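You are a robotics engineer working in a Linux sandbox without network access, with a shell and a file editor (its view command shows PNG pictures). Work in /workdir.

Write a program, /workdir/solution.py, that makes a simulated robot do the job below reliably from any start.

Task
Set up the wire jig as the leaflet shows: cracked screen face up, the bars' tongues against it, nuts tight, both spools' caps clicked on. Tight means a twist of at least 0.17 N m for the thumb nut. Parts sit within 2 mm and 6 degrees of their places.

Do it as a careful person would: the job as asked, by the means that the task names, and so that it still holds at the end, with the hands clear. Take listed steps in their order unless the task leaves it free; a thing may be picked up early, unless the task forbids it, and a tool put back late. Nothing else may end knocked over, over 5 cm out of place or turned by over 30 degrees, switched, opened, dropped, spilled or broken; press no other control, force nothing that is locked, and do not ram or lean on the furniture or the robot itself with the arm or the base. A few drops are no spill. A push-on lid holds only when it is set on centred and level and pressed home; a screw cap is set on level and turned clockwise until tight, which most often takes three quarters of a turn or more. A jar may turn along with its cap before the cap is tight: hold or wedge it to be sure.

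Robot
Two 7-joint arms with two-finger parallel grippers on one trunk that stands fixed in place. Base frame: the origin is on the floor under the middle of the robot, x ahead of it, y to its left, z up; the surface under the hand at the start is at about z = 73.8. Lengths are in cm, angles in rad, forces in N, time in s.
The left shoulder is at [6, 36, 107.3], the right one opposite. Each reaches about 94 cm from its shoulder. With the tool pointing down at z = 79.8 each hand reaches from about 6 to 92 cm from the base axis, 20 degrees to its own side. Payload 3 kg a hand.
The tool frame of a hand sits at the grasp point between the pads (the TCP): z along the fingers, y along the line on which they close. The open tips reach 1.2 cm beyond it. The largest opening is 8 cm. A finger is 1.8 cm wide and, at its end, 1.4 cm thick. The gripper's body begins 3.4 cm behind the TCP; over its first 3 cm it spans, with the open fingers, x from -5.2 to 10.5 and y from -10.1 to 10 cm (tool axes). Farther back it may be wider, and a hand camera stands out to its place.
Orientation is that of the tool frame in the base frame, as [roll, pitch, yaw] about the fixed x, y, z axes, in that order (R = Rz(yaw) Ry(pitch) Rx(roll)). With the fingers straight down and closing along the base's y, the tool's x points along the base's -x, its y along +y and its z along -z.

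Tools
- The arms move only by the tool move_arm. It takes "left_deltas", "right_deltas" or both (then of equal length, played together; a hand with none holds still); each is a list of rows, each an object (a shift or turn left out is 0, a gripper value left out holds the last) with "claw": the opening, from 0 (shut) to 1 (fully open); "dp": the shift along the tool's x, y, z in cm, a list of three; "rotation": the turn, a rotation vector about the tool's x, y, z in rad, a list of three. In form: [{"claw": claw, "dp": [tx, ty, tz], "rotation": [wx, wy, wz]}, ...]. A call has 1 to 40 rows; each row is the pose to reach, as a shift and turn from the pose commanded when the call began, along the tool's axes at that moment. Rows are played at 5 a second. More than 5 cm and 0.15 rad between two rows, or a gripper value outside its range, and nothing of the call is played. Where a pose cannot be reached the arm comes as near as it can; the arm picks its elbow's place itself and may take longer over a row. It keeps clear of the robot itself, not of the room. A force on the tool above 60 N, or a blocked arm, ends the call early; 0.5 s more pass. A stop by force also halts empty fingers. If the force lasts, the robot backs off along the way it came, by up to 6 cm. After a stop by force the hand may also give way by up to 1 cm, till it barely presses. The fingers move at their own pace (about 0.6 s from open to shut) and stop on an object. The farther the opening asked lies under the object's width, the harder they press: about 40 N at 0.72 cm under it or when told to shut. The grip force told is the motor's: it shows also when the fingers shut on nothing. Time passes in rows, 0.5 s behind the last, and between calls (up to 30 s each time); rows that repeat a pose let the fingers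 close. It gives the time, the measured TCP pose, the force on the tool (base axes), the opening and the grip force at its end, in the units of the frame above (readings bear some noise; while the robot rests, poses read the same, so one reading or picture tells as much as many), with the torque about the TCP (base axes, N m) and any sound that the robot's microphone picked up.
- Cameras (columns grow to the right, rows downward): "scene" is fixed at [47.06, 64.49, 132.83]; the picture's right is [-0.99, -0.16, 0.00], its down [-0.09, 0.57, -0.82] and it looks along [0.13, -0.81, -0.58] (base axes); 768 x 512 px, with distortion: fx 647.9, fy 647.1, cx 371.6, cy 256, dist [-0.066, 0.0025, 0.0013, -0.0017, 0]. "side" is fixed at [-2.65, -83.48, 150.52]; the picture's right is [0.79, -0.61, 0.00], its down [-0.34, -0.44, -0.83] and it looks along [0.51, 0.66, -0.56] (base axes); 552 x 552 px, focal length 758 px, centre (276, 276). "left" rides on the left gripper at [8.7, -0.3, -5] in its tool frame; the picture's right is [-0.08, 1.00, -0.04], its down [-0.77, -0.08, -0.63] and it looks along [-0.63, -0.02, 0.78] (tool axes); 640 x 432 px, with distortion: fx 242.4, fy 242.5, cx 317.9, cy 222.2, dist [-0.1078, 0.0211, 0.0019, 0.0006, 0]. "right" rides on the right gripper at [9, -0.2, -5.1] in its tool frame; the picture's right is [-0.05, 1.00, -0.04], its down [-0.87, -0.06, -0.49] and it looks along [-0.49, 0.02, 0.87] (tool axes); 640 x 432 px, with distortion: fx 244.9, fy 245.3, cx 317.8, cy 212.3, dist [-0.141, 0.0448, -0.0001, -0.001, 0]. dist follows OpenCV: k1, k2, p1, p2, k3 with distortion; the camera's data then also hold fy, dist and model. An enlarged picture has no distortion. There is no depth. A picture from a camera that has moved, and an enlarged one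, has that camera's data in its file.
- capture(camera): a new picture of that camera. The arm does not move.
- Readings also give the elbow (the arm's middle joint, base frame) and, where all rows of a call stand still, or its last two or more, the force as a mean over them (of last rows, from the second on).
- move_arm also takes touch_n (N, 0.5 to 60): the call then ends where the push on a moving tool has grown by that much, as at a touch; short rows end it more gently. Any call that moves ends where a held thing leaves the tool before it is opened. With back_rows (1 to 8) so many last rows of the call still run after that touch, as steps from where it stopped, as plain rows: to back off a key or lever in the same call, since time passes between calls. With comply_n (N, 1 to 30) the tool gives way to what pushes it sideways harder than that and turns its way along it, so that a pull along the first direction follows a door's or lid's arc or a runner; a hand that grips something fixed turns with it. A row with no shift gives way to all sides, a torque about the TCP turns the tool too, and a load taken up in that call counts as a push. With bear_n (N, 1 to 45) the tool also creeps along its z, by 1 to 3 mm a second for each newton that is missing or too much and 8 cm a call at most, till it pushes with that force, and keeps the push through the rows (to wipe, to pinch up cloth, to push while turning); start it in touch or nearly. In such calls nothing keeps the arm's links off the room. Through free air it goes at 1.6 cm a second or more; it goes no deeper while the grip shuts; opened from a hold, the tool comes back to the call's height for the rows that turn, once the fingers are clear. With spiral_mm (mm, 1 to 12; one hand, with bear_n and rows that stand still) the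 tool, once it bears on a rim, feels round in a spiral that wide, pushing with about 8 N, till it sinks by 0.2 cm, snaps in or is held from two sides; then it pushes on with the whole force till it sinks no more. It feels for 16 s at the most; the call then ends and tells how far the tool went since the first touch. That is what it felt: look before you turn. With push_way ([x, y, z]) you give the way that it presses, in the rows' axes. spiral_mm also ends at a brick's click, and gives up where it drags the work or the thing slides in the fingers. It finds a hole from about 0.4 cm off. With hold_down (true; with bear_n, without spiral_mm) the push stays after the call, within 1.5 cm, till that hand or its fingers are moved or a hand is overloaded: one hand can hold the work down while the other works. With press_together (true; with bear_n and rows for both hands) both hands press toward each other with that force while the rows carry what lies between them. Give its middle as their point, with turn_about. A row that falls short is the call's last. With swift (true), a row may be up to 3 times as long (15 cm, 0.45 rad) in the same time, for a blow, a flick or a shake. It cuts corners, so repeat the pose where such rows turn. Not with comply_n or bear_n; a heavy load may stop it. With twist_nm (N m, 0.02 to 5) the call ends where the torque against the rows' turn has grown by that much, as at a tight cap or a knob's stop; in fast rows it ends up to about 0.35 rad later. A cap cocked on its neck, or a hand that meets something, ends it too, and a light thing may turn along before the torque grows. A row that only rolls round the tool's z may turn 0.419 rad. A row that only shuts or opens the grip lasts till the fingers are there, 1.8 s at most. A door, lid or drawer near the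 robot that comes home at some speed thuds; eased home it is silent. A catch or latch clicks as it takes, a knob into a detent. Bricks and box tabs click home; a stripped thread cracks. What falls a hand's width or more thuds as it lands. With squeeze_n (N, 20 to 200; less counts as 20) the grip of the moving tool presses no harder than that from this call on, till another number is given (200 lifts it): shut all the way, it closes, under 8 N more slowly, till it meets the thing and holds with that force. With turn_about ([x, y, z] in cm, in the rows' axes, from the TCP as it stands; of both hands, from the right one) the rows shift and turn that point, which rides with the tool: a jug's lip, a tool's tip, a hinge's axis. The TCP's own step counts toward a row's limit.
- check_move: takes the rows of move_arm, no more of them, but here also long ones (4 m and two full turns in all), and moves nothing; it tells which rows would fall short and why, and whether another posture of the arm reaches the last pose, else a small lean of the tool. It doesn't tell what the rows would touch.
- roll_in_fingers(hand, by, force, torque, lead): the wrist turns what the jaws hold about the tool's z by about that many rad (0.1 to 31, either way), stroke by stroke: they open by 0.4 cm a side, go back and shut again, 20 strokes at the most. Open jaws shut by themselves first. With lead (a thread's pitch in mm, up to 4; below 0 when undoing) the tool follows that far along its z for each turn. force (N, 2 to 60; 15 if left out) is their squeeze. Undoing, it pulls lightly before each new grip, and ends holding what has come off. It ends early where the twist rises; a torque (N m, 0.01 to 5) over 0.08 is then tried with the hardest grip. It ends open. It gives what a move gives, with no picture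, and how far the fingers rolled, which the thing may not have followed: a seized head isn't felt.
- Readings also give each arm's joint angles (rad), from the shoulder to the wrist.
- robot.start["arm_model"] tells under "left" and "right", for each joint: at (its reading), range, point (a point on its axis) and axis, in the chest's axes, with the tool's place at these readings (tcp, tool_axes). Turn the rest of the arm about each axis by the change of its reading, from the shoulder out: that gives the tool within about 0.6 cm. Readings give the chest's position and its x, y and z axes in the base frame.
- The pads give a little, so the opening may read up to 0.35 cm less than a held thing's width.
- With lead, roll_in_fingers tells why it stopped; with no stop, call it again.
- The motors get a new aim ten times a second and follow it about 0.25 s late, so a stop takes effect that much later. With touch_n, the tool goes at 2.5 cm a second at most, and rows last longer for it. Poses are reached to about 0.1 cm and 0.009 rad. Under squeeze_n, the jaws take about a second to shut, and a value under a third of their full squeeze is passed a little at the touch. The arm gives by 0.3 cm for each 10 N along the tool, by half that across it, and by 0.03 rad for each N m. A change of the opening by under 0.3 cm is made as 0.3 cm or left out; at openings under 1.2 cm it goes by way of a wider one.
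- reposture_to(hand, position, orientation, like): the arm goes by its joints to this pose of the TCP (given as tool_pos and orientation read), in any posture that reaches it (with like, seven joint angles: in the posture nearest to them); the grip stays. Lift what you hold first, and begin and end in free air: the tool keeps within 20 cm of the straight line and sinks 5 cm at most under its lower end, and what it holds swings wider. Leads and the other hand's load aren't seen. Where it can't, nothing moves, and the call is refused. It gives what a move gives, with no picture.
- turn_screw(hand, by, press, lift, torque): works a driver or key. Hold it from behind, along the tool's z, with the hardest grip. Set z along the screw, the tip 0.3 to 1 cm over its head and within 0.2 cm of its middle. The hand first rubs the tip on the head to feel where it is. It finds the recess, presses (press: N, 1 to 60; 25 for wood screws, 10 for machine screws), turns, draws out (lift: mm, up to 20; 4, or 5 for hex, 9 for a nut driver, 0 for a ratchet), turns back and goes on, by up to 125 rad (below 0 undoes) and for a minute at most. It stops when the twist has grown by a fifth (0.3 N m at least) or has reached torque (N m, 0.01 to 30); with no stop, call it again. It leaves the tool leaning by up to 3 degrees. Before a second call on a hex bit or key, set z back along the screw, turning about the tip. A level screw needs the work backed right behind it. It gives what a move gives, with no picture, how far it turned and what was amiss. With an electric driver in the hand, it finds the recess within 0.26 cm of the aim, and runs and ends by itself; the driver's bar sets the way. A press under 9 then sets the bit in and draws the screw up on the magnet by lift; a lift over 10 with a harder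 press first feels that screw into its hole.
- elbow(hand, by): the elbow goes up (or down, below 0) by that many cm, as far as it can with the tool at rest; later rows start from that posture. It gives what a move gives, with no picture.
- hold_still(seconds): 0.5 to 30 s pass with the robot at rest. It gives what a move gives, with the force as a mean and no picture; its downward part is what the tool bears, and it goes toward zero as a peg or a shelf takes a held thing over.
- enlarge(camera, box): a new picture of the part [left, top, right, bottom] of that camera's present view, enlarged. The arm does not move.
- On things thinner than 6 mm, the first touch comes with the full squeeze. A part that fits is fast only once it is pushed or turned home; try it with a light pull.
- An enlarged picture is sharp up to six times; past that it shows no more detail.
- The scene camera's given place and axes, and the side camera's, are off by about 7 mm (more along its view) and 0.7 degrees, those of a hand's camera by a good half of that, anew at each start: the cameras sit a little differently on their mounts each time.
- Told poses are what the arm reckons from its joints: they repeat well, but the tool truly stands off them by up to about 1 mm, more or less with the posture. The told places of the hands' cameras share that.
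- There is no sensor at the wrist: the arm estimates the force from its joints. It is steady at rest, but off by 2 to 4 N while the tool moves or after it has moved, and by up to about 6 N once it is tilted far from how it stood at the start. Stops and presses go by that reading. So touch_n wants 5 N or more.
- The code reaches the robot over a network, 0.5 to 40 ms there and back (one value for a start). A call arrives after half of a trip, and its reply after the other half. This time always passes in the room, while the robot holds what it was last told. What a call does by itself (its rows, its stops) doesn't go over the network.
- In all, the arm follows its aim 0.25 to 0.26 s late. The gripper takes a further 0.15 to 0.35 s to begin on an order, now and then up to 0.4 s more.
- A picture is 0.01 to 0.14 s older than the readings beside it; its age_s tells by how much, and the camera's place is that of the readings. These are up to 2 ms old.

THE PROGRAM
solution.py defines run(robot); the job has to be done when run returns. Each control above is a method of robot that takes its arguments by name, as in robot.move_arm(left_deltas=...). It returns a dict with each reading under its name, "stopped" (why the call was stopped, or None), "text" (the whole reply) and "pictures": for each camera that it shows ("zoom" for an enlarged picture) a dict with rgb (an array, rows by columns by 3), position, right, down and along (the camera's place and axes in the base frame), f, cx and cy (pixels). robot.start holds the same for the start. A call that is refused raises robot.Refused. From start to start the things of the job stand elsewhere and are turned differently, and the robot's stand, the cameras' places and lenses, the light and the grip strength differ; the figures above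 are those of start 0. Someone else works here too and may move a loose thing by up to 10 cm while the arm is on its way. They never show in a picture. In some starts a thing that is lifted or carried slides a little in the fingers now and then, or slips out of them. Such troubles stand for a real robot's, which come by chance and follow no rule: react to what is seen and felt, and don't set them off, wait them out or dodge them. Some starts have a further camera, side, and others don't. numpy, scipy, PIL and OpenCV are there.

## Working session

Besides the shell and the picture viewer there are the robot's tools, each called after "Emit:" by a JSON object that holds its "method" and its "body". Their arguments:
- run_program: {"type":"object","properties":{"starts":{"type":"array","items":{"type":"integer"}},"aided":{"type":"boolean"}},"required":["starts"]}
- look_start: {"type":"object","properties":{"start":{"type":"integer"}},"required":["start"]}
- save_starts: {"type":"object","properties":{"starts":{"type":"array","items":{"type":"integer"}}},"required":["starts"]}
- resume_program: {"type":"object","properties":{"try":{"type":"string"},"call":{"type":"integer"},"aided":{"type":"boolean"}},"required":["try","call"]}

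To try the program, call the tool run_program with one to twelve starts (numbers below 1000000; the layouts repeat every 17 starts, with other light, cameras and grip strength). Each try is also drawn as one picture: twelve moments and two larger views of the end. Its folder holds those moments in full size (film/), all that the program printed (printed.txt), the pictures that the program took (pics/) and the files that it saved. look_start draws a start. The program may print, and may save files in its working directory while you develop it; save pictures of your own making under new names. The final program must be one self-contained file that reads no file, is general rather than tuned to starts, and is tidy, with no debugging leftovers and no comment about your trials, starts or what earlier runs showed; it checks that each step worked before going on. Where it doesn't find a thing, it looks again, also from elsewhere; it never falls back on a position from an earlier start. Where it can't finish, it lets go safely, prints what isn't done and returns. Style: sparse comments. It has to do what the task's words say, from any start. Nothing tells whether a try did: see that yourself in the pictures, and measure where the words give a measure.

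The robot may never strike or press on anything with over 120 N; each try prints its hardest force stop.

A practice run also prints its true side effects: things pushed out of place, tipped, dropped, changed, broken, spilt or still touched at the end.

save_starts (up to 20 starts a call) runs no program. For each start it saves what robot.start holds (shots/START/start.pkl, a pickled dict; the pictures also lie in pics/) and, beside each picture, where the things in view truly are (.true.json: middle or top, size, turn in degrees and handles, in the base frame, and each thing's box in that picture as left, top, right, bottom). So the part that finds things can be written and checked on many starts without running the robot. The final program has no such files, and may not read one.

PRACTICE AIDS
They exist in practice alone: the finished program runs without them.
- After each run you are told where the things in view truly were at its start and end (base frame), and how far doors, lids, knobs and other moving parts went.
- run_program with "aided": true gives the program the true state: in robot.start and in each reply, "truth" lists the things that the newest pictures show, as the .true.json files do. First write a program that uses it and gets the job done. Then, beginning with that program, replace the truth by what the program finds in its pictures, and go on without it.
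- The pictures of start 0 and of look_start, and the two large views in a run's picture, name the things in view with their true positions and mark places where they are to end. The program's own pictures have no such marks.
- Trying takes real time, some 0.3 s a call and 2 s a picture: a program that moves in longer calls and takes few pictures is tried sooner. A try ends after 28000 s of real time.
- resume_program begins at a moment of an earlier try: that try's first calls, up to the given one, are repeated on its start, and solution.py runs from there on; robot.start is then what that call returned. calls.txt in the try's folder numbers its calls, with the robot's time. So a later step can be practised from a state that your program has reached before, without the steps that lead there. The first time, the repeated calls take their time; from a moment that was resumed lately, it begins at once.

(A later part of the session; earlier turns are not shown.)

Emit:
{"method": "run_program", "body": {"starts": [14,1704,1705,1706,1708,1710,1711,1712,1713,1714,1715,1716]}}

```text
start 14: the program ran to its end; ended at 1280 s after 690 calls; force stops 0; side effects: none; picture: runs/030_start14/film.png
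truly, at the start (base frame, cm): cracked screen middle [63.9, -1.5, 74.9], turned 0.0 degrees; clamp bar middle [90.3, 19.8, 74.4], turned -147.0 degrees; clamp bar middle [75.3, 18.8, 74.5], turned -54.0 degrees; clamp bar middle [72.5, 14.3, 74.5], turned -178.0 degrees; clamp bar middle [67.7, 21.2, 74.5], turned 80.0 degrees; wire spool middle [71.4, -17.0, 74.7], turned 75.0 degrees; wire spool middle [67.9, -24.7, 74.7], turned -161.0 degrees; thumb nut middle [85.7, -16.6, 74.7], turned -4.0 degrees; thumb nut middle [84.0, -20.8, 74.7], turned 24.0 degrees; thumb nut middle [78.2, -16.5, 74.7], turned 117.0 degrees; thumb nut middle [76.7, -23.3, 74.7], turned -133.0 degrees; spindle cap middle [59.7, -11.6, 74.8], turned -43.0 degrees; spindle cap middle [60.6, -23.0, 74.8], turned 94.0 degrees; solvent bottle middle [63.4, -46.0, 80.6], turned 143.0 degrees; jig board middle [73.6, -1.3, 74.1], turned -90.0 degrees; wire jig plate middle [79.7, -1.4, 76.0], turned -90.0 degrees
truly, at the end (base frame, cm): cracked screen middle [76.1, -1.0, 75.9], turned 2.0 degrees; clamp bar middle [74.2, -9.6, 75.9], turned -88.0 degrees; clamp bar middle [78.7, -9.4, 75.9], turned -89.0 degrees; clamp bar middle [73.6, 7.3, 75.9], turned 93.0 degrees; clamp bar middle [78.1, 7.4, 75.9], turned 92.0 degrees; wire spool middle [70.0, -1.3, 76.3], turned 56.0 degrees; wire spool middle [82.2, -0.8, 76.3], turned -159.0 degrees; thumb nut middle [74.1, -10.1, 77.1], turned 103.0 degrees; thumb nut middle [78.0, 7.9, 77.1], turned 98.0 degrees; thumb nut middle [78.6, -10.0, 77.1], turned -131.0 degrees; thumb nut middle [73.6, 7.8, 77.1], turned -34.0 degrees; spindle cap middle [82.1, -0.9, 77.8], turned 18.0 degrees; spindle cap middle [70.0, -1.3, 77.8], turned 112.0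 degrees; solvent bottle middle [63.4, -46.0, 80.6], turned 143.0 degrees
Trouble: the bar is no longer where it lay
The wire jig is set up.

start 1704: the program ran to its end; ended at 1225 s after 699 calls; force stops 0; side effects: none; picture: runs/030_start1704/film.png
truly, at the start (base frame, cm): cracked screen middle [56.9, -4.7, 76.1], turned -157.0 degrees; clamp bar middle [79.7, 8.5, 75.7], turned -47.0 degrees; clamp bar middle [73.0, 11.4, 75.7], turned -7.0 degrees; clamp bar middle [68.4, 10.3, 75.7], turned 78.0 degrees; clamp bar middle [60.9, 11.5, 75.7], turned -54.0 degrees; wire spool middle [58.7, -15.2, 75.9], turned 143.0 degrees; wire spool middle [59.8, -27.9, 75.9], turned 94.0 degrees; thumb nut middle [76.5, -24.3, 75.9], turned -138.0 degrees; thumb nut middle [75.5, -32.8, 75.9], turned 147.0 degrees; thumb nut middle [65.8, -20.6, 75.9], turned -151.0 degrees; thumb nut middle [64.7, -30.9, 75.9], turned 16.0 degrees; spindle cap middle [50.2, -10.9, 76.0], turned -143.0 degrees; spindle cap middle [50.2, -21.4, 76.0], turned 71.0 degrees; jig board middle [66.5, -6.4, 75.3], turned -98.0 degrees; wire jig plate middle [72.5, -7.2, 77.2], turned -98.0 degrees; spray cap middle [69.5, -56.8, 76.1], turned 45.0 degrees
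truly, at the end (base frame, cm): cracked screen middle [72.8, -7.2, 77.2], turned -8.0 degrees; clamp bar middle [69.4, -15.3, 77.1], turned -98.0 degrees; clamp bar middle [76.2, 0.8, 77.1], turned 82.0 degrees; clamp bar middle [71.8, 1.4, 77.1], turned 82.0 degrees; clamp bar middle [73.9, -15.8, 77.1], turned -98.0 degrees; wire spool middle [78.8, -8.0, 77.5], turned 97.0 degrees; wire spool middle [66.8, -6.3, 77.5], turned 53.0 degrees; thumb nut middle [73.7, -16.4, 78.3], turned -131.0 degrees; thumb nut middle [76.3, 1.4, 78.3], turned -172.0 degrees; thumb nut middle [71.8, 2.0, 78.3], turned 151.0 degrees; thumb nut middle [69.3, -15.8, 78.3], turned -52.0 degrees; spindle cap middle [78.8, -8.0, 79.0], turned -147.0 degrees; spindle cap middle [66.8, -6.3, 79.0], turned 86.0 degrees; spray cap middle [69.5, -56.8, 76.1], turned 45.0 degrees; spray can middle [75.0, 33.3, 86.5], turned 170.0 degrees
Trouble: the spool is no longer where it lay
The wire jig is set up.

start 1705: the program ran to its end; ended at 1191 s after 638 calls; force stops 1, the hardest at 60 N; side effects: none; picture: runs/030_start1705/film.png
truly, at the start (base frame, cm): cracked screen middle [47.4, -8.8, 75.4], turned 165.0 degrees; clamp bar middle [75.5, 5.3, 75.0], turned 23.0 degrees; clamp bar middle [66.1, 7.3, 75.1], turned -8.0 degrees; clamp bar middle [60.7, 9.7, 75.1], turned 82.0 degrees; clamp bar middle [53.5, 4.8, 75.1], turned 165.0 degrees; wire spool middle [49.0, -23.3, 75.2], turned -151.0 degrees; wire spool middle [45.5, -36.3, 75.2], turned 16.0 degrees; thumb nut middle [61.5, -25.4, 75.3], turned -115.0 degrees; thumb nut middle [58.8, -31.2, 75.3], turned -162.0 degrees; thumb nut middle [56.6, -25.7, 75.3], turned 55.0 degrees; thumb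 nut middle [56.1, -37.5, 75.3], turned -120.0 degrees; spindle cap middle [39.3, -24.6, 75.4], turned 77.0 degrees; spindle cap middle [35.2, -34.4, 74.8], turned 87.0 degrees; wire jig plate middle [62.4, -11.3, 76.5], turned -101.0 degrees; jig board middle [56.5, -10.1, 74.6], turned -101.0 degrees; spray cap middle [55.2, -61.5, 75.3], turned 95.0 degrees
truly, at the end (base frame, cm): cracked screen middle [62.6, -11.2, 76.5], turned -11.0 degrees; clamp bar middle [58.7, -18.9, 76.4], turned -101.0 degrees; clamp bar middle [63.1, -19.7, 76.4], turned -101.0 degrees; clamp bar middle [66.4, -3.5, 76.4], turned 79.0 degrees; clamp bar middle [62.1, -2.5, 76.4], turned 79.0 degrees; wire spool middle [68.5, -12.3, 76.9], turned 179.0 degrees; wire spool middle [56.7, -10.0, 76.9], turned 105.0 degrees; thumb nut middle [63.0, -20.3, 77.6], turned 120.0 degrees; thumb nut middle [66.5, -2.9, 77.6], turned 110.0 degrees; thumb nut middle [62.2, -2.0, 77.6], turned -133.0 degrees; thumb nut middle [58.6, -19.5, 77.6], turned -165.0 degrees; spindle cap middle [68.4, -12.4, 78.3], turned 77.0 degrees; spindle cap middle [56.7, -10.0, 78.3], turned -179.0 degrees; spray cap middle [55.2, -61.5, 75.3], turned 95.0 degrees
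The wire jig is set up.

start 1706: the program ran to its end; ended at 1164 s after 666 calls; force stops 0; side effects: none; picture: runs/030_start1706/film.png
truly, at the start (base frame, cm): cracked screen middle [62.3, 10.7, 75.8], turned 158.0 degrees; clamp bar middle [83.9, 30.7, 75.5], turned 167.0 degrees; clamp bar middle [77.1, 27.4, 75.5], turned 33.0 degrees; clamp bar middle [72.0, 28.9, 75.5], turned -70.0 degrees; clamp bar middle [65.0, 30.1, 75.5], turned 172.0 degrees; wire spool middle [69.6, -6.7, 75.6], turned -113.0 degrees; wire spool middle [67.4, -14.8, 75.6], turned -62.0 degrees; thumb nut middle [80.7, -4.1, 75.7], turned -156.0 degrees; thumb nut middle [83.4, -10.3, 75.7], turned 49.0 degrees; thumb nut middle [74.2, -5.8, 75.7], turned -75.0 degrees; thumb nut middle [73.9, -16.1, 75.7], turned -5.0 degrees; spindle cap middle [65.2, -2.1, 75.8], turned 20.0 degrees; spindle cap middle [58.3, -15.9, 75.8], turned -118.0 degrees; jig board middle [71.5, 10.2, 75.0], turned -90.0 degrees; wire jig plate middle [77.5, 10.2, 77.0], turned -90.0 degrees; spray can middle [73.1, 53.3, 86.2], turned -138.0 degrees
truly, at the end (base frame, cm): cracked screen middle [73.9, 10.2, 76.9], turned -1.0 degrees; clamp bar middle [76.3, 18.5, 76.8], turned 89.0 degrees; clamp bar middle [71.4, 1.9, 76.8], turned -91.0 degrees; clamp bar middle [75.9, 1.8, 76.8], turned -91.0 degrees; clamp bar middle [71.8, 18.7, 76.8], turned 89.0 degrees; wire spool middle [79.9, 10.1, 77.3], turned -85.0 degrees; wire spool middle [67.8, 10.4, 77.3], turned -84.0 degrees; thumb nut middle [71.4, 1.3, 78.0], turned 30.0 degrees; thumb nut middle [75.9, 1.2, 78.0], turned -59.0 degrees; thumb nut middle [76.3, 19.2, 78.0], turned 97.0 degrees; thumb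 nut middle [71.8, 19.3, 78.0], turned -37.0 degrees; spindle cap middle [67.8, 10.4, 78.7], turned 33.0 degrees; spindle cap middle [79.9, 10.1, 78.7], turned -93.0 degrees; spray can middle [73.1, 53.3, 86.2], turned -138.0 degrees
Trouble: the spool is no longer where it lay
The wire jig is set up.

start 1708: the program ran to its end; ended at 1000 s after 564 calls; force stops 0; side effects: none; picture: runs/030_start1708/film.png
truly, at the start (base frame, cm): cracked screen middle [59.0, 1.6, 76.2], turned 19.0 degrees; clamp bar middle [77.0, 19.9, 75.9], turned 126.0 degrees; clamp bar middle [71.6, 23.0, 75.9], turned 161.0 degrees; clamp bar middle [69.0, 18.9, 75.9], turned -40.0 degrees; clamp bar middle [61.8, 22.1, 75.9], turned -16.0 degrees; wire spool middle [66.1, -14.6, 76.0], turned -60.0 degrees; wire spool middle [70.1, -23.7, 76.0], turned -91.0 degrees; thumb nut middle [78.6, -12.2, 76.1], turned -8.0 degrees; thumb nut middle [80.1, -22.3, 76.1], turned -171.0 degrees; thumb nut middle [71.3, -14.7, 76.1], turned 162.0 degrees; thumb nut middle [74.1, -26.4, 76.1], turned -129.0 degrees; spindle cap middle [59.9, -8.3, 76.2], turned 118.0 degrees; spindle cap middle [55.4, -25.0, 76.2], turned 104.0 degrees; cotton bud pot middle [67.5, -45.6, 79.5], turned 125.0 degrees; jig board middle [68.3, 1.7, 75.4], turned -88.0 degrees; wire jig plate middle [74.4, 1.9, 77.4], turned -88.0 degrees
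truly, at the end (base frame, cm): cracked screen middle [74.5, 1.9, 77.3], turned 2.0 degrees; clamp bar middle [76.4, 10.4, 77.2], turned 93.0 degrees; clamp bar middle [71.9, 10.2, 77.2], turned 92.0 degrees; clamp bar middle [77.1, -6.6, 77.2], turned -88.0 degrees; clamp bar middle [72.5, -6.6, 77.2], turned -88.0 degrees; wire spool middle [80.6, 2.1, 77.7], turned 1.0 degrees; wire spool middle [68.4, 1.6, 77.7], turned -105.0 degrees; thumb nut middle [77.1, -7.1, 78.4], turned -63.0 degrees; thumb nut middle [71.8, 10.8, 78.4], turned 109.0 degrees; thumb nut middle [76.3, 11.0, 78.4], turned 82.0 degrees; thumb nut middle [72.5, -7.3, 78.4], turned -87.0 degrees; spindle cap middle [80.5, 2.1, 79.2], turned 151.0 degrees; spindle cap middle [68.4, 1.6, 79.2], turned 135.0 degrees; cotton bud pot middle [67.5, -45.6, 79.5], turned 125.0 degrees
The wire jig is set up.

start 1710: the program ran to its end; ended at 1521 s after 886 calls; force stops 1, the hardest at 60 N; side effects: none; picture: runs/030_start1710/film.png
truly, at the start (base frame, cm): cracked screen middle [52.4, -5.3, 76.0], turned -7.0 degrees; clamp bar middle [76.6, 12.3, 75.6], turned -105.0 degrees; clamp bar middle [70.6, 11.6, 75.6], turned -90.0 degrees; clamp bar middle [61.7, 11.6, 75.6], turned -161.0 degrees; clamp bar middle [61.8, 7.1, 75.6], turned 177.0 degrees; wire spool middle [57.8, -21.7, 75.8], turned -46.0 degrees; wire spool middle [55.8, -31.7, 75.8], turned 67.0 degrees; thumb nut middle [74.2, -22.4, 75.8], turned -16.0 degrees; thumb nut middle [70.9, -35.8, 75.8], turned 134.0 degrees; thumb nut middle [63.6, -27.8, 75.8], turned -118.0 degrees; thumb nut middle [62.6, -32.6, 75.8], turned 140.0 degrees; spindle cap middle [51.9, -21.5, 75.9], turned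 -4.0 degrees; spindle cap middle [46.5, -26.4, 75.9], turned 36.0 degrees; spray bottle middle [56.0, -48.4, 79.1], turned 106.0 degrees; spray can middle [85.6, 30.2, 86.4], turned 127.0 degrees; spray cap middle [66.7, -56.6, 75.8], turned 61.0 degrees
truly, at the end (base frame, cm): cracked screen middle [68.0, -7.2, 77.1], turned -5.0 degrees; clamp bar middle [66.6, 1.3, 77.0], turned 84.0 degrees; clamp bar middle [69.4, -15.8, 77.0], turned -96.0 degrees; clamp bar middle [71.0, 0.9, 77.0], turned 84.0 degrees; clamp bar middle [64.9, -15.3, 77.0], turned -96.0 degrees; wire spool middle [74.0, -7.8, 77.4], turned -80.0 degrees; wire spool middle [62.0, -6.6, 77.4], turned 37.0 degrees; thumb nut middle [71.1, 1.5, 78.2], turned -109.0 degrees; thumb nut middle [64.9, -15.9, 78.2], turned 45.0 degrees; thumb nut middle [69.3, -16.3, 78.2], turned 165.0 degrees; thumb nut middle [66.6, 2.0, 78.2], turned 10.0 degrees; spindle cap middle [74.0, -7.8, 78.9], turned -10.0 degrees; spindle cap middle [62.0, -6.6, 78.9], turned 45.0 degrees; spray bottle middle [56.0, -48.4, 79.1], turned 106.0 degrees; spray cap middle [66.7, -56.6, 75.8], turned 61.0 degrees
Trouble: the bar does not go down onto its seat
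Trouble: the bar is no longer where it lay
Trouble: the right arm did not get through (stopped in row 12 (right hand): the held thing left the tool; the commanded pose is now the measured one)
Trouble: no loose cap is to be seen
Trouble: the screen does not sit right
The wire jig is set up.

start 1711: the program ran to its end; ended at 1087 s after 621 calls; force stops 0; side effects: none; picture: runs/030_start1711/film.png
truly, at the start (base frame, cm): cracked screen middle [50.2, 19.5, 75.8], turned -6.0 degrees; clamp bar middle [70.6, 41.0, 75.5], turned 8.0 degrees; clamp bar middle [67.9, 39.5, 75.5], turned 126.0 degrees; clamp bar middle [58.0, 36.1, 75.5], turned -108.0 degrees; clamp bar middle [49.9, 39.8, 75.5], turned 165.0 degrees; wire spool middle [56.1, 3.5, 75.6], turned 144.0 degrees; wire spool middle [60.5, -3.4, 75.6], turned 100.0 degrees; thumb nut middle [73.9, 5.9, 75.7], turned 21.0 degrees; thumb nut middle [74.9, -2.2, 75.7], turned -38.0 degrees; thumb nut middle [66.3, 1.5, 75.7], turned -25.0 degrees; thumb nut middle [69.4, -3.0, 75.7], turned -66.0 degrees; spindle cap middle [48.0, 3.5, 75.8], turned -87.0 degrees; spindle cap middle [52.2, -5.7, 75.8], turned -108.0 degrees; jig board middle [59.6, 20.3, 75.0], turned -83.0 degrees; wire jig plate middle [65.6, 21.0, 77.0], turned -83.0 degrees; cotton bud pot middle [59.9, -27.5, 79.1], turned 88.0 degrees
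truly, at the end (base frame, cm): cracked screen middle [65.7, 20.9, 76.9], turned 6.0 degrees; clamp bar middle [68.9, 12.8, 76.8], turned -84.0 degrees; clamp bar middle [64.3, 12.3, 76.8], turned -84.0 degrees; clamp bar middle [62.5, 29.0, 76.8], turned 97.0 degrees; clamp bar middle [66.9, 29.5, 76.8], turned 97.0 degrees; wire spool middle [59.7, 20.3, 77.3], turned -152.0 degrees; wire spool middle [71.7, 21.6, 77.3], turned 157.0 degrees; thumb nut middle [68.9, 12.2, 78.0], turned -35.0 degrees; thumb nut middle [64.4, 11.7, 78.0], turned -125.0 degrees; thumb nut middle [62.4, 29.6, 78.0], turned -36.0 degrees; thumb nut middle [66.9, 30.1, 78.0], turned -111.0 degrees; spindle cap middle [59.6, 20.2, 78.7], turned -66.0 degrees; spindle cap middle [71.7, 21.6, 78.7], turned -79.0 degrees; spray can middle [67.1, 62.1, 86.2], turned 138.0 degrees; cotton bud pot middle [59.9, -27.5, 79.1], turned 88.0 degrees
Trouble: the screen does not sit right
The wire jig is set up.

start 1712: the program ran to its end; ended at 1046 s after 617 calls; force stops 0; side effects: none; picture: runs/030_start1712/film.png
truly, at the start (base frame, cm): cracked screen middle [48.0, -11.1, 75.1], turned 160.0 degrees; clamp bar middle [68.8, 4.1, 74.7], turned -77.0 degrees; clamp bar middle [64.2, 7.3, 74.7], turned 78.0 degrees; clamp bar middle [59.5, 5.6, 74.7], turned -119.0 degrees; clamp bar middle [55.5, 10.3, 74.7], turned 100.0 degrees; wire spool middle [46.8, -26.4, 74.9], turned 82.0 degrees; wire spool middle [52.7, -33.8, 74.9], turned 56.0 degrees; thumb nut middle [68.3, -28.3, 74.9], turned -5.0 degrees; thumb nut middle [62.8, -36.3, 74.9], turned -94.0 degrees; thumb nut middle [54.9, -29.1, 74.9], turned -51.0 degrees; thumb nut middle [58.2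, -39.2, 74.9], turned 25.0 degrees; spindle cap middle [44.6, -20.6, 75.0], turned 156.0 degrees; spindle cap middle [40.5, -31.9, 75.0], turned 143.0 degrees; jig board middle [56.8, -11.7, 74.3], turned -97.0 degrees; wire jig plate middle [62.7, -12.4, 76.2], turned -97.0 degrees; spray bottle middle [65.5, -57.3, 79.0], turned -94.0 degrees
truly, at the end (base frame, cm): cracked screen middle [62.8, -12.5, 76.1], turned -7.0 degrees; clamp bar middle [64.0, -20.9, 76.1], turned -97.0 degrees; clamp bar middle [61.7, -4.0, 76.1], turned 83.0 degrees; clamp bar middle [59.6, -20.4, 76.1], turned -97.0 degrees; clamp bar middle [66.0, -4.6, 76.1], turned 82.0 degrees; wire spool middle [68.7, -13.2, 76.5], turned 37.0 degrees; wire spool middle [57.0, -11.7, 76.5], turned 42.0 degrees; thumb nut middle [66.1, -4.0, 77.2], turned -30.0 degrees; thumb nut middle [59.5, -20.9, 77.2], turned -173.0 degrees; thumb nut middle [61.8, -3.5, 77.2], turned -150.0 degrees; thumb nut middle [63.9, -21.5, 77.2], turned 3.0 degrees; spindle cap middle [68.7, -13.2, 77.9], turned 154.0 degrees; spindle cap middle [57.0, -11.7, 77.9], turned 151.0 degrees; spray bottle middle [65.5, -57.3, 79.0], turned -94.0 degrees; spray cap middle [60.7, -61.1, 75.2], turned 63.0 degrees
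The wire jig is set up.

start 1713: the program ran to its end; ended at 1186 s after 665 calls; force stops 0; side effects: none; picture: runs/030_start1713/film.png
truly, at the start (base frame, cm): cracked screen middle [61.6, -0.4, 75.4], turned 3.0 degrees; clamp bar middle [81.8, 17.9, 75.1], turned 123.0 degrees; clamp bar middle [73.8, 18.0, 75.1], turned -63.0 degrees; clamp bar middle [67.9, 19.5, 75.1], turned 99.0 degrees; clamp bar middle [62.7, 13.1, 75.1], turned -148.0 degrees; wire spool middle [60.8, -15.3, 75.2], turned -173.0 degrees; wire spool middle [64.2, -26.4, 75.2], turned 62.0 degrees; thumb nut middle [84.8, -15.0, 75.3], turned -141.0 degrees; thumb nut middle [85.3, -25.3, 75.3], turned -127.0 degrees; thumb nut middle [71.0, -16.0, 75.3], turned 98.0 degrees; thumb nut middle [71.8, -27.0, 75.3], turned -37.0 degrees; spindle cap middle [56.9, -18.5, 75.4], turned 149.0 degrees; spindle cap middle [57.0, -26.1, 75.4], turned -144.0 degrees; spray bottle middle [59.3, -43.4, 78.7], turned -171.0 degrees; cotton bud pot middle [70.9, -47.3, 78.8], turned -24.0 degrees; jig board middle [70.6, -0.7, 74.7], turned -90.0 degrees
truly, at the end (base frame, cm): cracked screen middle [76.6, -0.7, 76.5], turned -1.0 degrees; clamp bar middle [79.0, 7.5, 76.4], turned 89.0 degrees; clamp bar middle [74.2, -8.9, 76.4], turned -91.0 degrees; clamp bar middle [74.5, 7.6, 76.4], turned 89.0 degrees; clamp bar middle [78.7, -9.0, 76.4], turned -91.0 degrees; wire spool middle [82.6, -0.7, 76.9], turned -54.0 degrees; wire spool middle [70.7, -0.5, 76.9], turned 32.0 degrees; thumb nut middle [74.2, -9.4, 77.6], turned -108.0 degrees; thumb nut middle [74.5, 8.2, 77.6], turned -61.0 degrees; thumb nut middle [78.9, 8.2, 77.6], turned 135.0 degrees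; thumb nut middle [78.6, -9.5, 77.6], turned 77.0 degrees; spindle cap middle [70.6, -0.5, 78.3], turned 178.0 degrees; spindle cap middle [82.5, -0.7, 78.3], turned -12.0 degrees; spray bottle middle [59.3, -43.4, 78.7], turned -171.0 degrees; cotton bud pot middle [70.9, -47.3, 78.8], turned -24.0 degrees
Trouble: the right arm did not get through (stopped in row 13 (right hand): the held thing left the tool; the commanded pose is now the measured one)
The wire jig is set up.

start 1714: the program ran to its end; ended at 876 s after 464 calls; force stops 0; side effects: none; picture: runs/030_start1714/film.png
truly, at the start (base frame, cm): cracked screen middle [63.9, -1.5, 74.9], turned 0.0 degrees; clamp bar middle [90.3, 19.8, 74.4], turned -147.0 degrees; clamp bar middle [75.3, 18.7, 74.5], turned -54.0 degrees; clamp bar middle [72.5, 14.3, 74.5], turned -178.0 degrees; clamp bar middle [67.7, 21.1, 74.5], turned 80.0 degrees; wire spool middle [71.4, -17.0, 74.7], turned 75.0 degrees; wire spool middle [67.9, -24.8, 74.7], turned -161.0 degrees; thumb nut middle [85.7, -16.6, 74.7], turned -4.0 degrees; thumb nut middle [84.0, -20.8, 74.7], turned 24.0 degrees; thumb nut middle [78.2, -16.6, 74.7], turned 117.0 degrees; thumb nut middle [76.7, -23.3, 74.7], turned -133.0 degrees; spindle cap middle [59.7, -11.6, 74.8], turned -43.0 degrees; spindle cap middle [60.6, -23.0, 74.8], turned 94.0 degrees; solvent bottle middle [63.3, -46.0, 80.6], turned 143.0 degrees; jig board middle [73.6, -1.4, 74.1], turned -90.0 degrees; wire jig plate middle [79.7, -1.4, 76.0], turned -90.0 degrees
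truly, at the end (base frame, cm): cracked screen middle [75.9, -1.5, 75.9], turned -2.0 degrees; clamp bar middle [95.3, 16.9, 73.9], turned -134.0 degrees; clamp bar middle [77.9, -9.9, 75.9], turned -92.0 degrees; clamp bar middle [73.9, 6.9, 75.9], turned 89.0 degrees; clamp bar middle [78.4, 6.8, 75.9], turned 88.0 degrees; wire spool middle [71.4, -17.0, 74.7], turned 75.0 degrees; wire spool middle [67.9, -24.8, 74.7], turned -161.0 degrees; thumb nut middle [85.7, -16.6, 74.7], turned -4.0 degrees; thumb nut middle [84.0, -20.8, 74.7], turned 24.0 degrees; thumb nut middle [78.2, -16.5, 74.7], turned 117.0 degrees; thumb nut middle [76.7, -23.3, 74.7], turned -133.0 degrees; spindle cap middle [59.7, -11.6, 74.8], turned -43.0 degrees; spindle cap middle [60.6, -23.0, 74.8], turned 94.0 degrees; solvent bottle middle [63.3, -46.0, 80.6], turned 143.0 degrees
Trouble: the bar is no longer where it lay
Trouble: no bar can be gripped
Trouble: no bar can be gripped
Trouble: no bar can be gripped
Trouble: no bar can be gripped
Trouble: no bar can be gripped
Trouble: no bar can be gripped
Trouble: no bar can be gripped
Not done: near right bar, far left nut, near left nut, far right nut, near right nut, far spool, near spool, far cap, near cap

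start 1715: the program ran to its end; ended at 1098 s after 638 calls; force stops 0; side effects: none; picture: runs/030_start1715/film.png
truly, at the start (base frame, cm): cracked screen middle [61.8, 12.7, 75.3], turned 20.0 degrees; clamp bar middle [78.7, 33.8, 75.0], turned 154.0 degrees; clamp bar middle [74.5, 30.9, 75.0], turned 49.0 degrees; clamp bar middle [67.7, 30.9, 75.0], turned 56.0 degrees; clamp bar middle [61.3, 36.0, 75.0], turned -116.0 degrees; wire spool middle [70.4, -2.1, 75.2], turned 56.0 degrees; wire spool middle [71.9, -11.7, 75.2], turned -145.0 degrees; thumb nut middle [80.5, -1.8, 75.2], turned -111.0 degrees; thumb nut middle [81.6, -14.5, 75.2], turned 152.0 degrees; thumb nut middle [76.9, -1.6, 75.2], turned -15.0 degrees; thumb nut middle [79.4, -7.3, 75.2], turned 149.0 degrees; spindle cap middle [57.8, 0.6, 75.3], turned -159.0 degrees; spindle cap middle [59.9, -15.4, 75.3], turned 167.0 degrees; solvent bottle middle [76.3, -30.3, 81.1], turned 26.0 degrees; spray cap middle [84.5, -34.9, 75.4], turned 118.0 degrees; jig board middle [70.9, 13.2, 74.6], turned -83.0 degrees
truly, at the end (base frame, cm): cracked screen middle [74.3, 13.7, 76.4], turned 7.0 degrees; clamp bar middle [71.1, 21.6, 76.4], turned 97.0 degrees; clamp bar middle [75.5, 22.2, 76.4], turned 97.0 degrees; clamp bar middle [73.1, 5.1, 76.4], turned -84.0 degrees; clamp bar middle [77.5, 5.6, 76.4], turned -84.0 degrees; wire spool middle [80.3, 14.3, 76.8], turned 116.0 degrees; wire spool middle [68.4, 13.0, 76.8], turned -161.0 degrees; thumb nut middle [71.1, 22.2, 77.5], turned 149.0 degrees; thumb nut middle [73.1, 4.6, 77.5], turned -53.0 degrees; thumb nut middle [75.5, 22.7, 77.5], turned 12.0 degrees; thumb nut middle [77.5, 5.1, 77.5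], turned -156.0 degrees; spindle cap middle [80.2, 14.4, 78.2], turned -162.0 degrees; spindle cap middle [68.4, 13.0, 78.2], turned -141.0 degrees
The wire jig is set up.

start 1716: the program ran to its end; ended at 977 s after 547 calls; force stops 0; side effects: none; picture: runs/030_start1716/film.png
truly, at the start (base frame, cm): cracked screen middle [51.6, 1.3, 75.5], turned 0.0 degrees; clamp bar middle [72.9, 22.6, 75.2], turned -81.0 degrees; clamp bar middle [65.8, 21.9, 75.2], turned 167.0 degrees; clamp bar middle [63.6, 17.8, 75.2], turned -77.0 degrees; clamp bar middle [55.3, 15.3, 75.2], turned 96.0 degrees; wire spool middle [52.2, -17.6, 75.3], turned 15.0 degrees; wire spool middle [53.0, -23.6, 75.3], turned 72.0 degrees; thumb nut middle [73.8, -17.9, 75.4], turned 84.0 degrees; thumb nut middle [73.7, -28.2, 75.4], turned 21.0 degrees; thumb nut middle [63.5, -17.9, 75.4], turned -16.0 degrees; thumb nut middle [62.8, -21.7, 75.4], turned -100.0 degrees; spindle cap middle [53.1, -7.3, 75.5], turned 141.0 degrees; spindle cap middle [44.9, -21.6, 75.5], turned 90.0 degrees; cotton bud pot middle [46.0, -39.8, 78.9], turned 45.0 degrees; wire jig plate middle [66.6, 1.3, 76.7], turned -92.0 degrees; jig board middle [60.6, 1.5, 74.8], turned -92.0 degrees
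truly, at the end (base frame, cm): cracked screen middle [66.8, 1.2, 76.6], turned -2.0 degrees; clamp bar middle [64.2, -7.0, 76.5], turned -92.0 degrees; clamp bar middle [64.9, 9.6, 76.5], turned 88.0 degrees; clamp bar middle [68.7, -7.1, 76.5], turned -92.0 degrees; clamp bar middle [69.3, 9.4, 76.5], turned 88.0 degrees; wire spool middle [72.8, 1.0, 77.0], turned 87.0 degrees; wire spool middle [60.7, 1.4, 77.0], turned 82.0 degrees; thumb nut middle [64.8, 10.2, 77.7], turned -161.0 degrees; thumb nut middle [64.2, -7.6, 77.7], turned -153.0 degrees; thumb nut middle [68.7, -7.7, 77.7], turned 122.0 degrees; thumb nut middle [69.3, 10.0, 77.7], turned 37.0 degrees; spindle cap middle [72.7, 1.0, 78.4], turned 138.0 degrees; spindle cap middle [60.8, 1.4, 78.4], turned 120.0 degrees; cotton bud pot middle [46.0, -39.8, 78.9], turned 45.0 degrees; spray cap middle [68.0, -49.3, 75.4], turned 61.0 degrees
The wire jig is set up.
```

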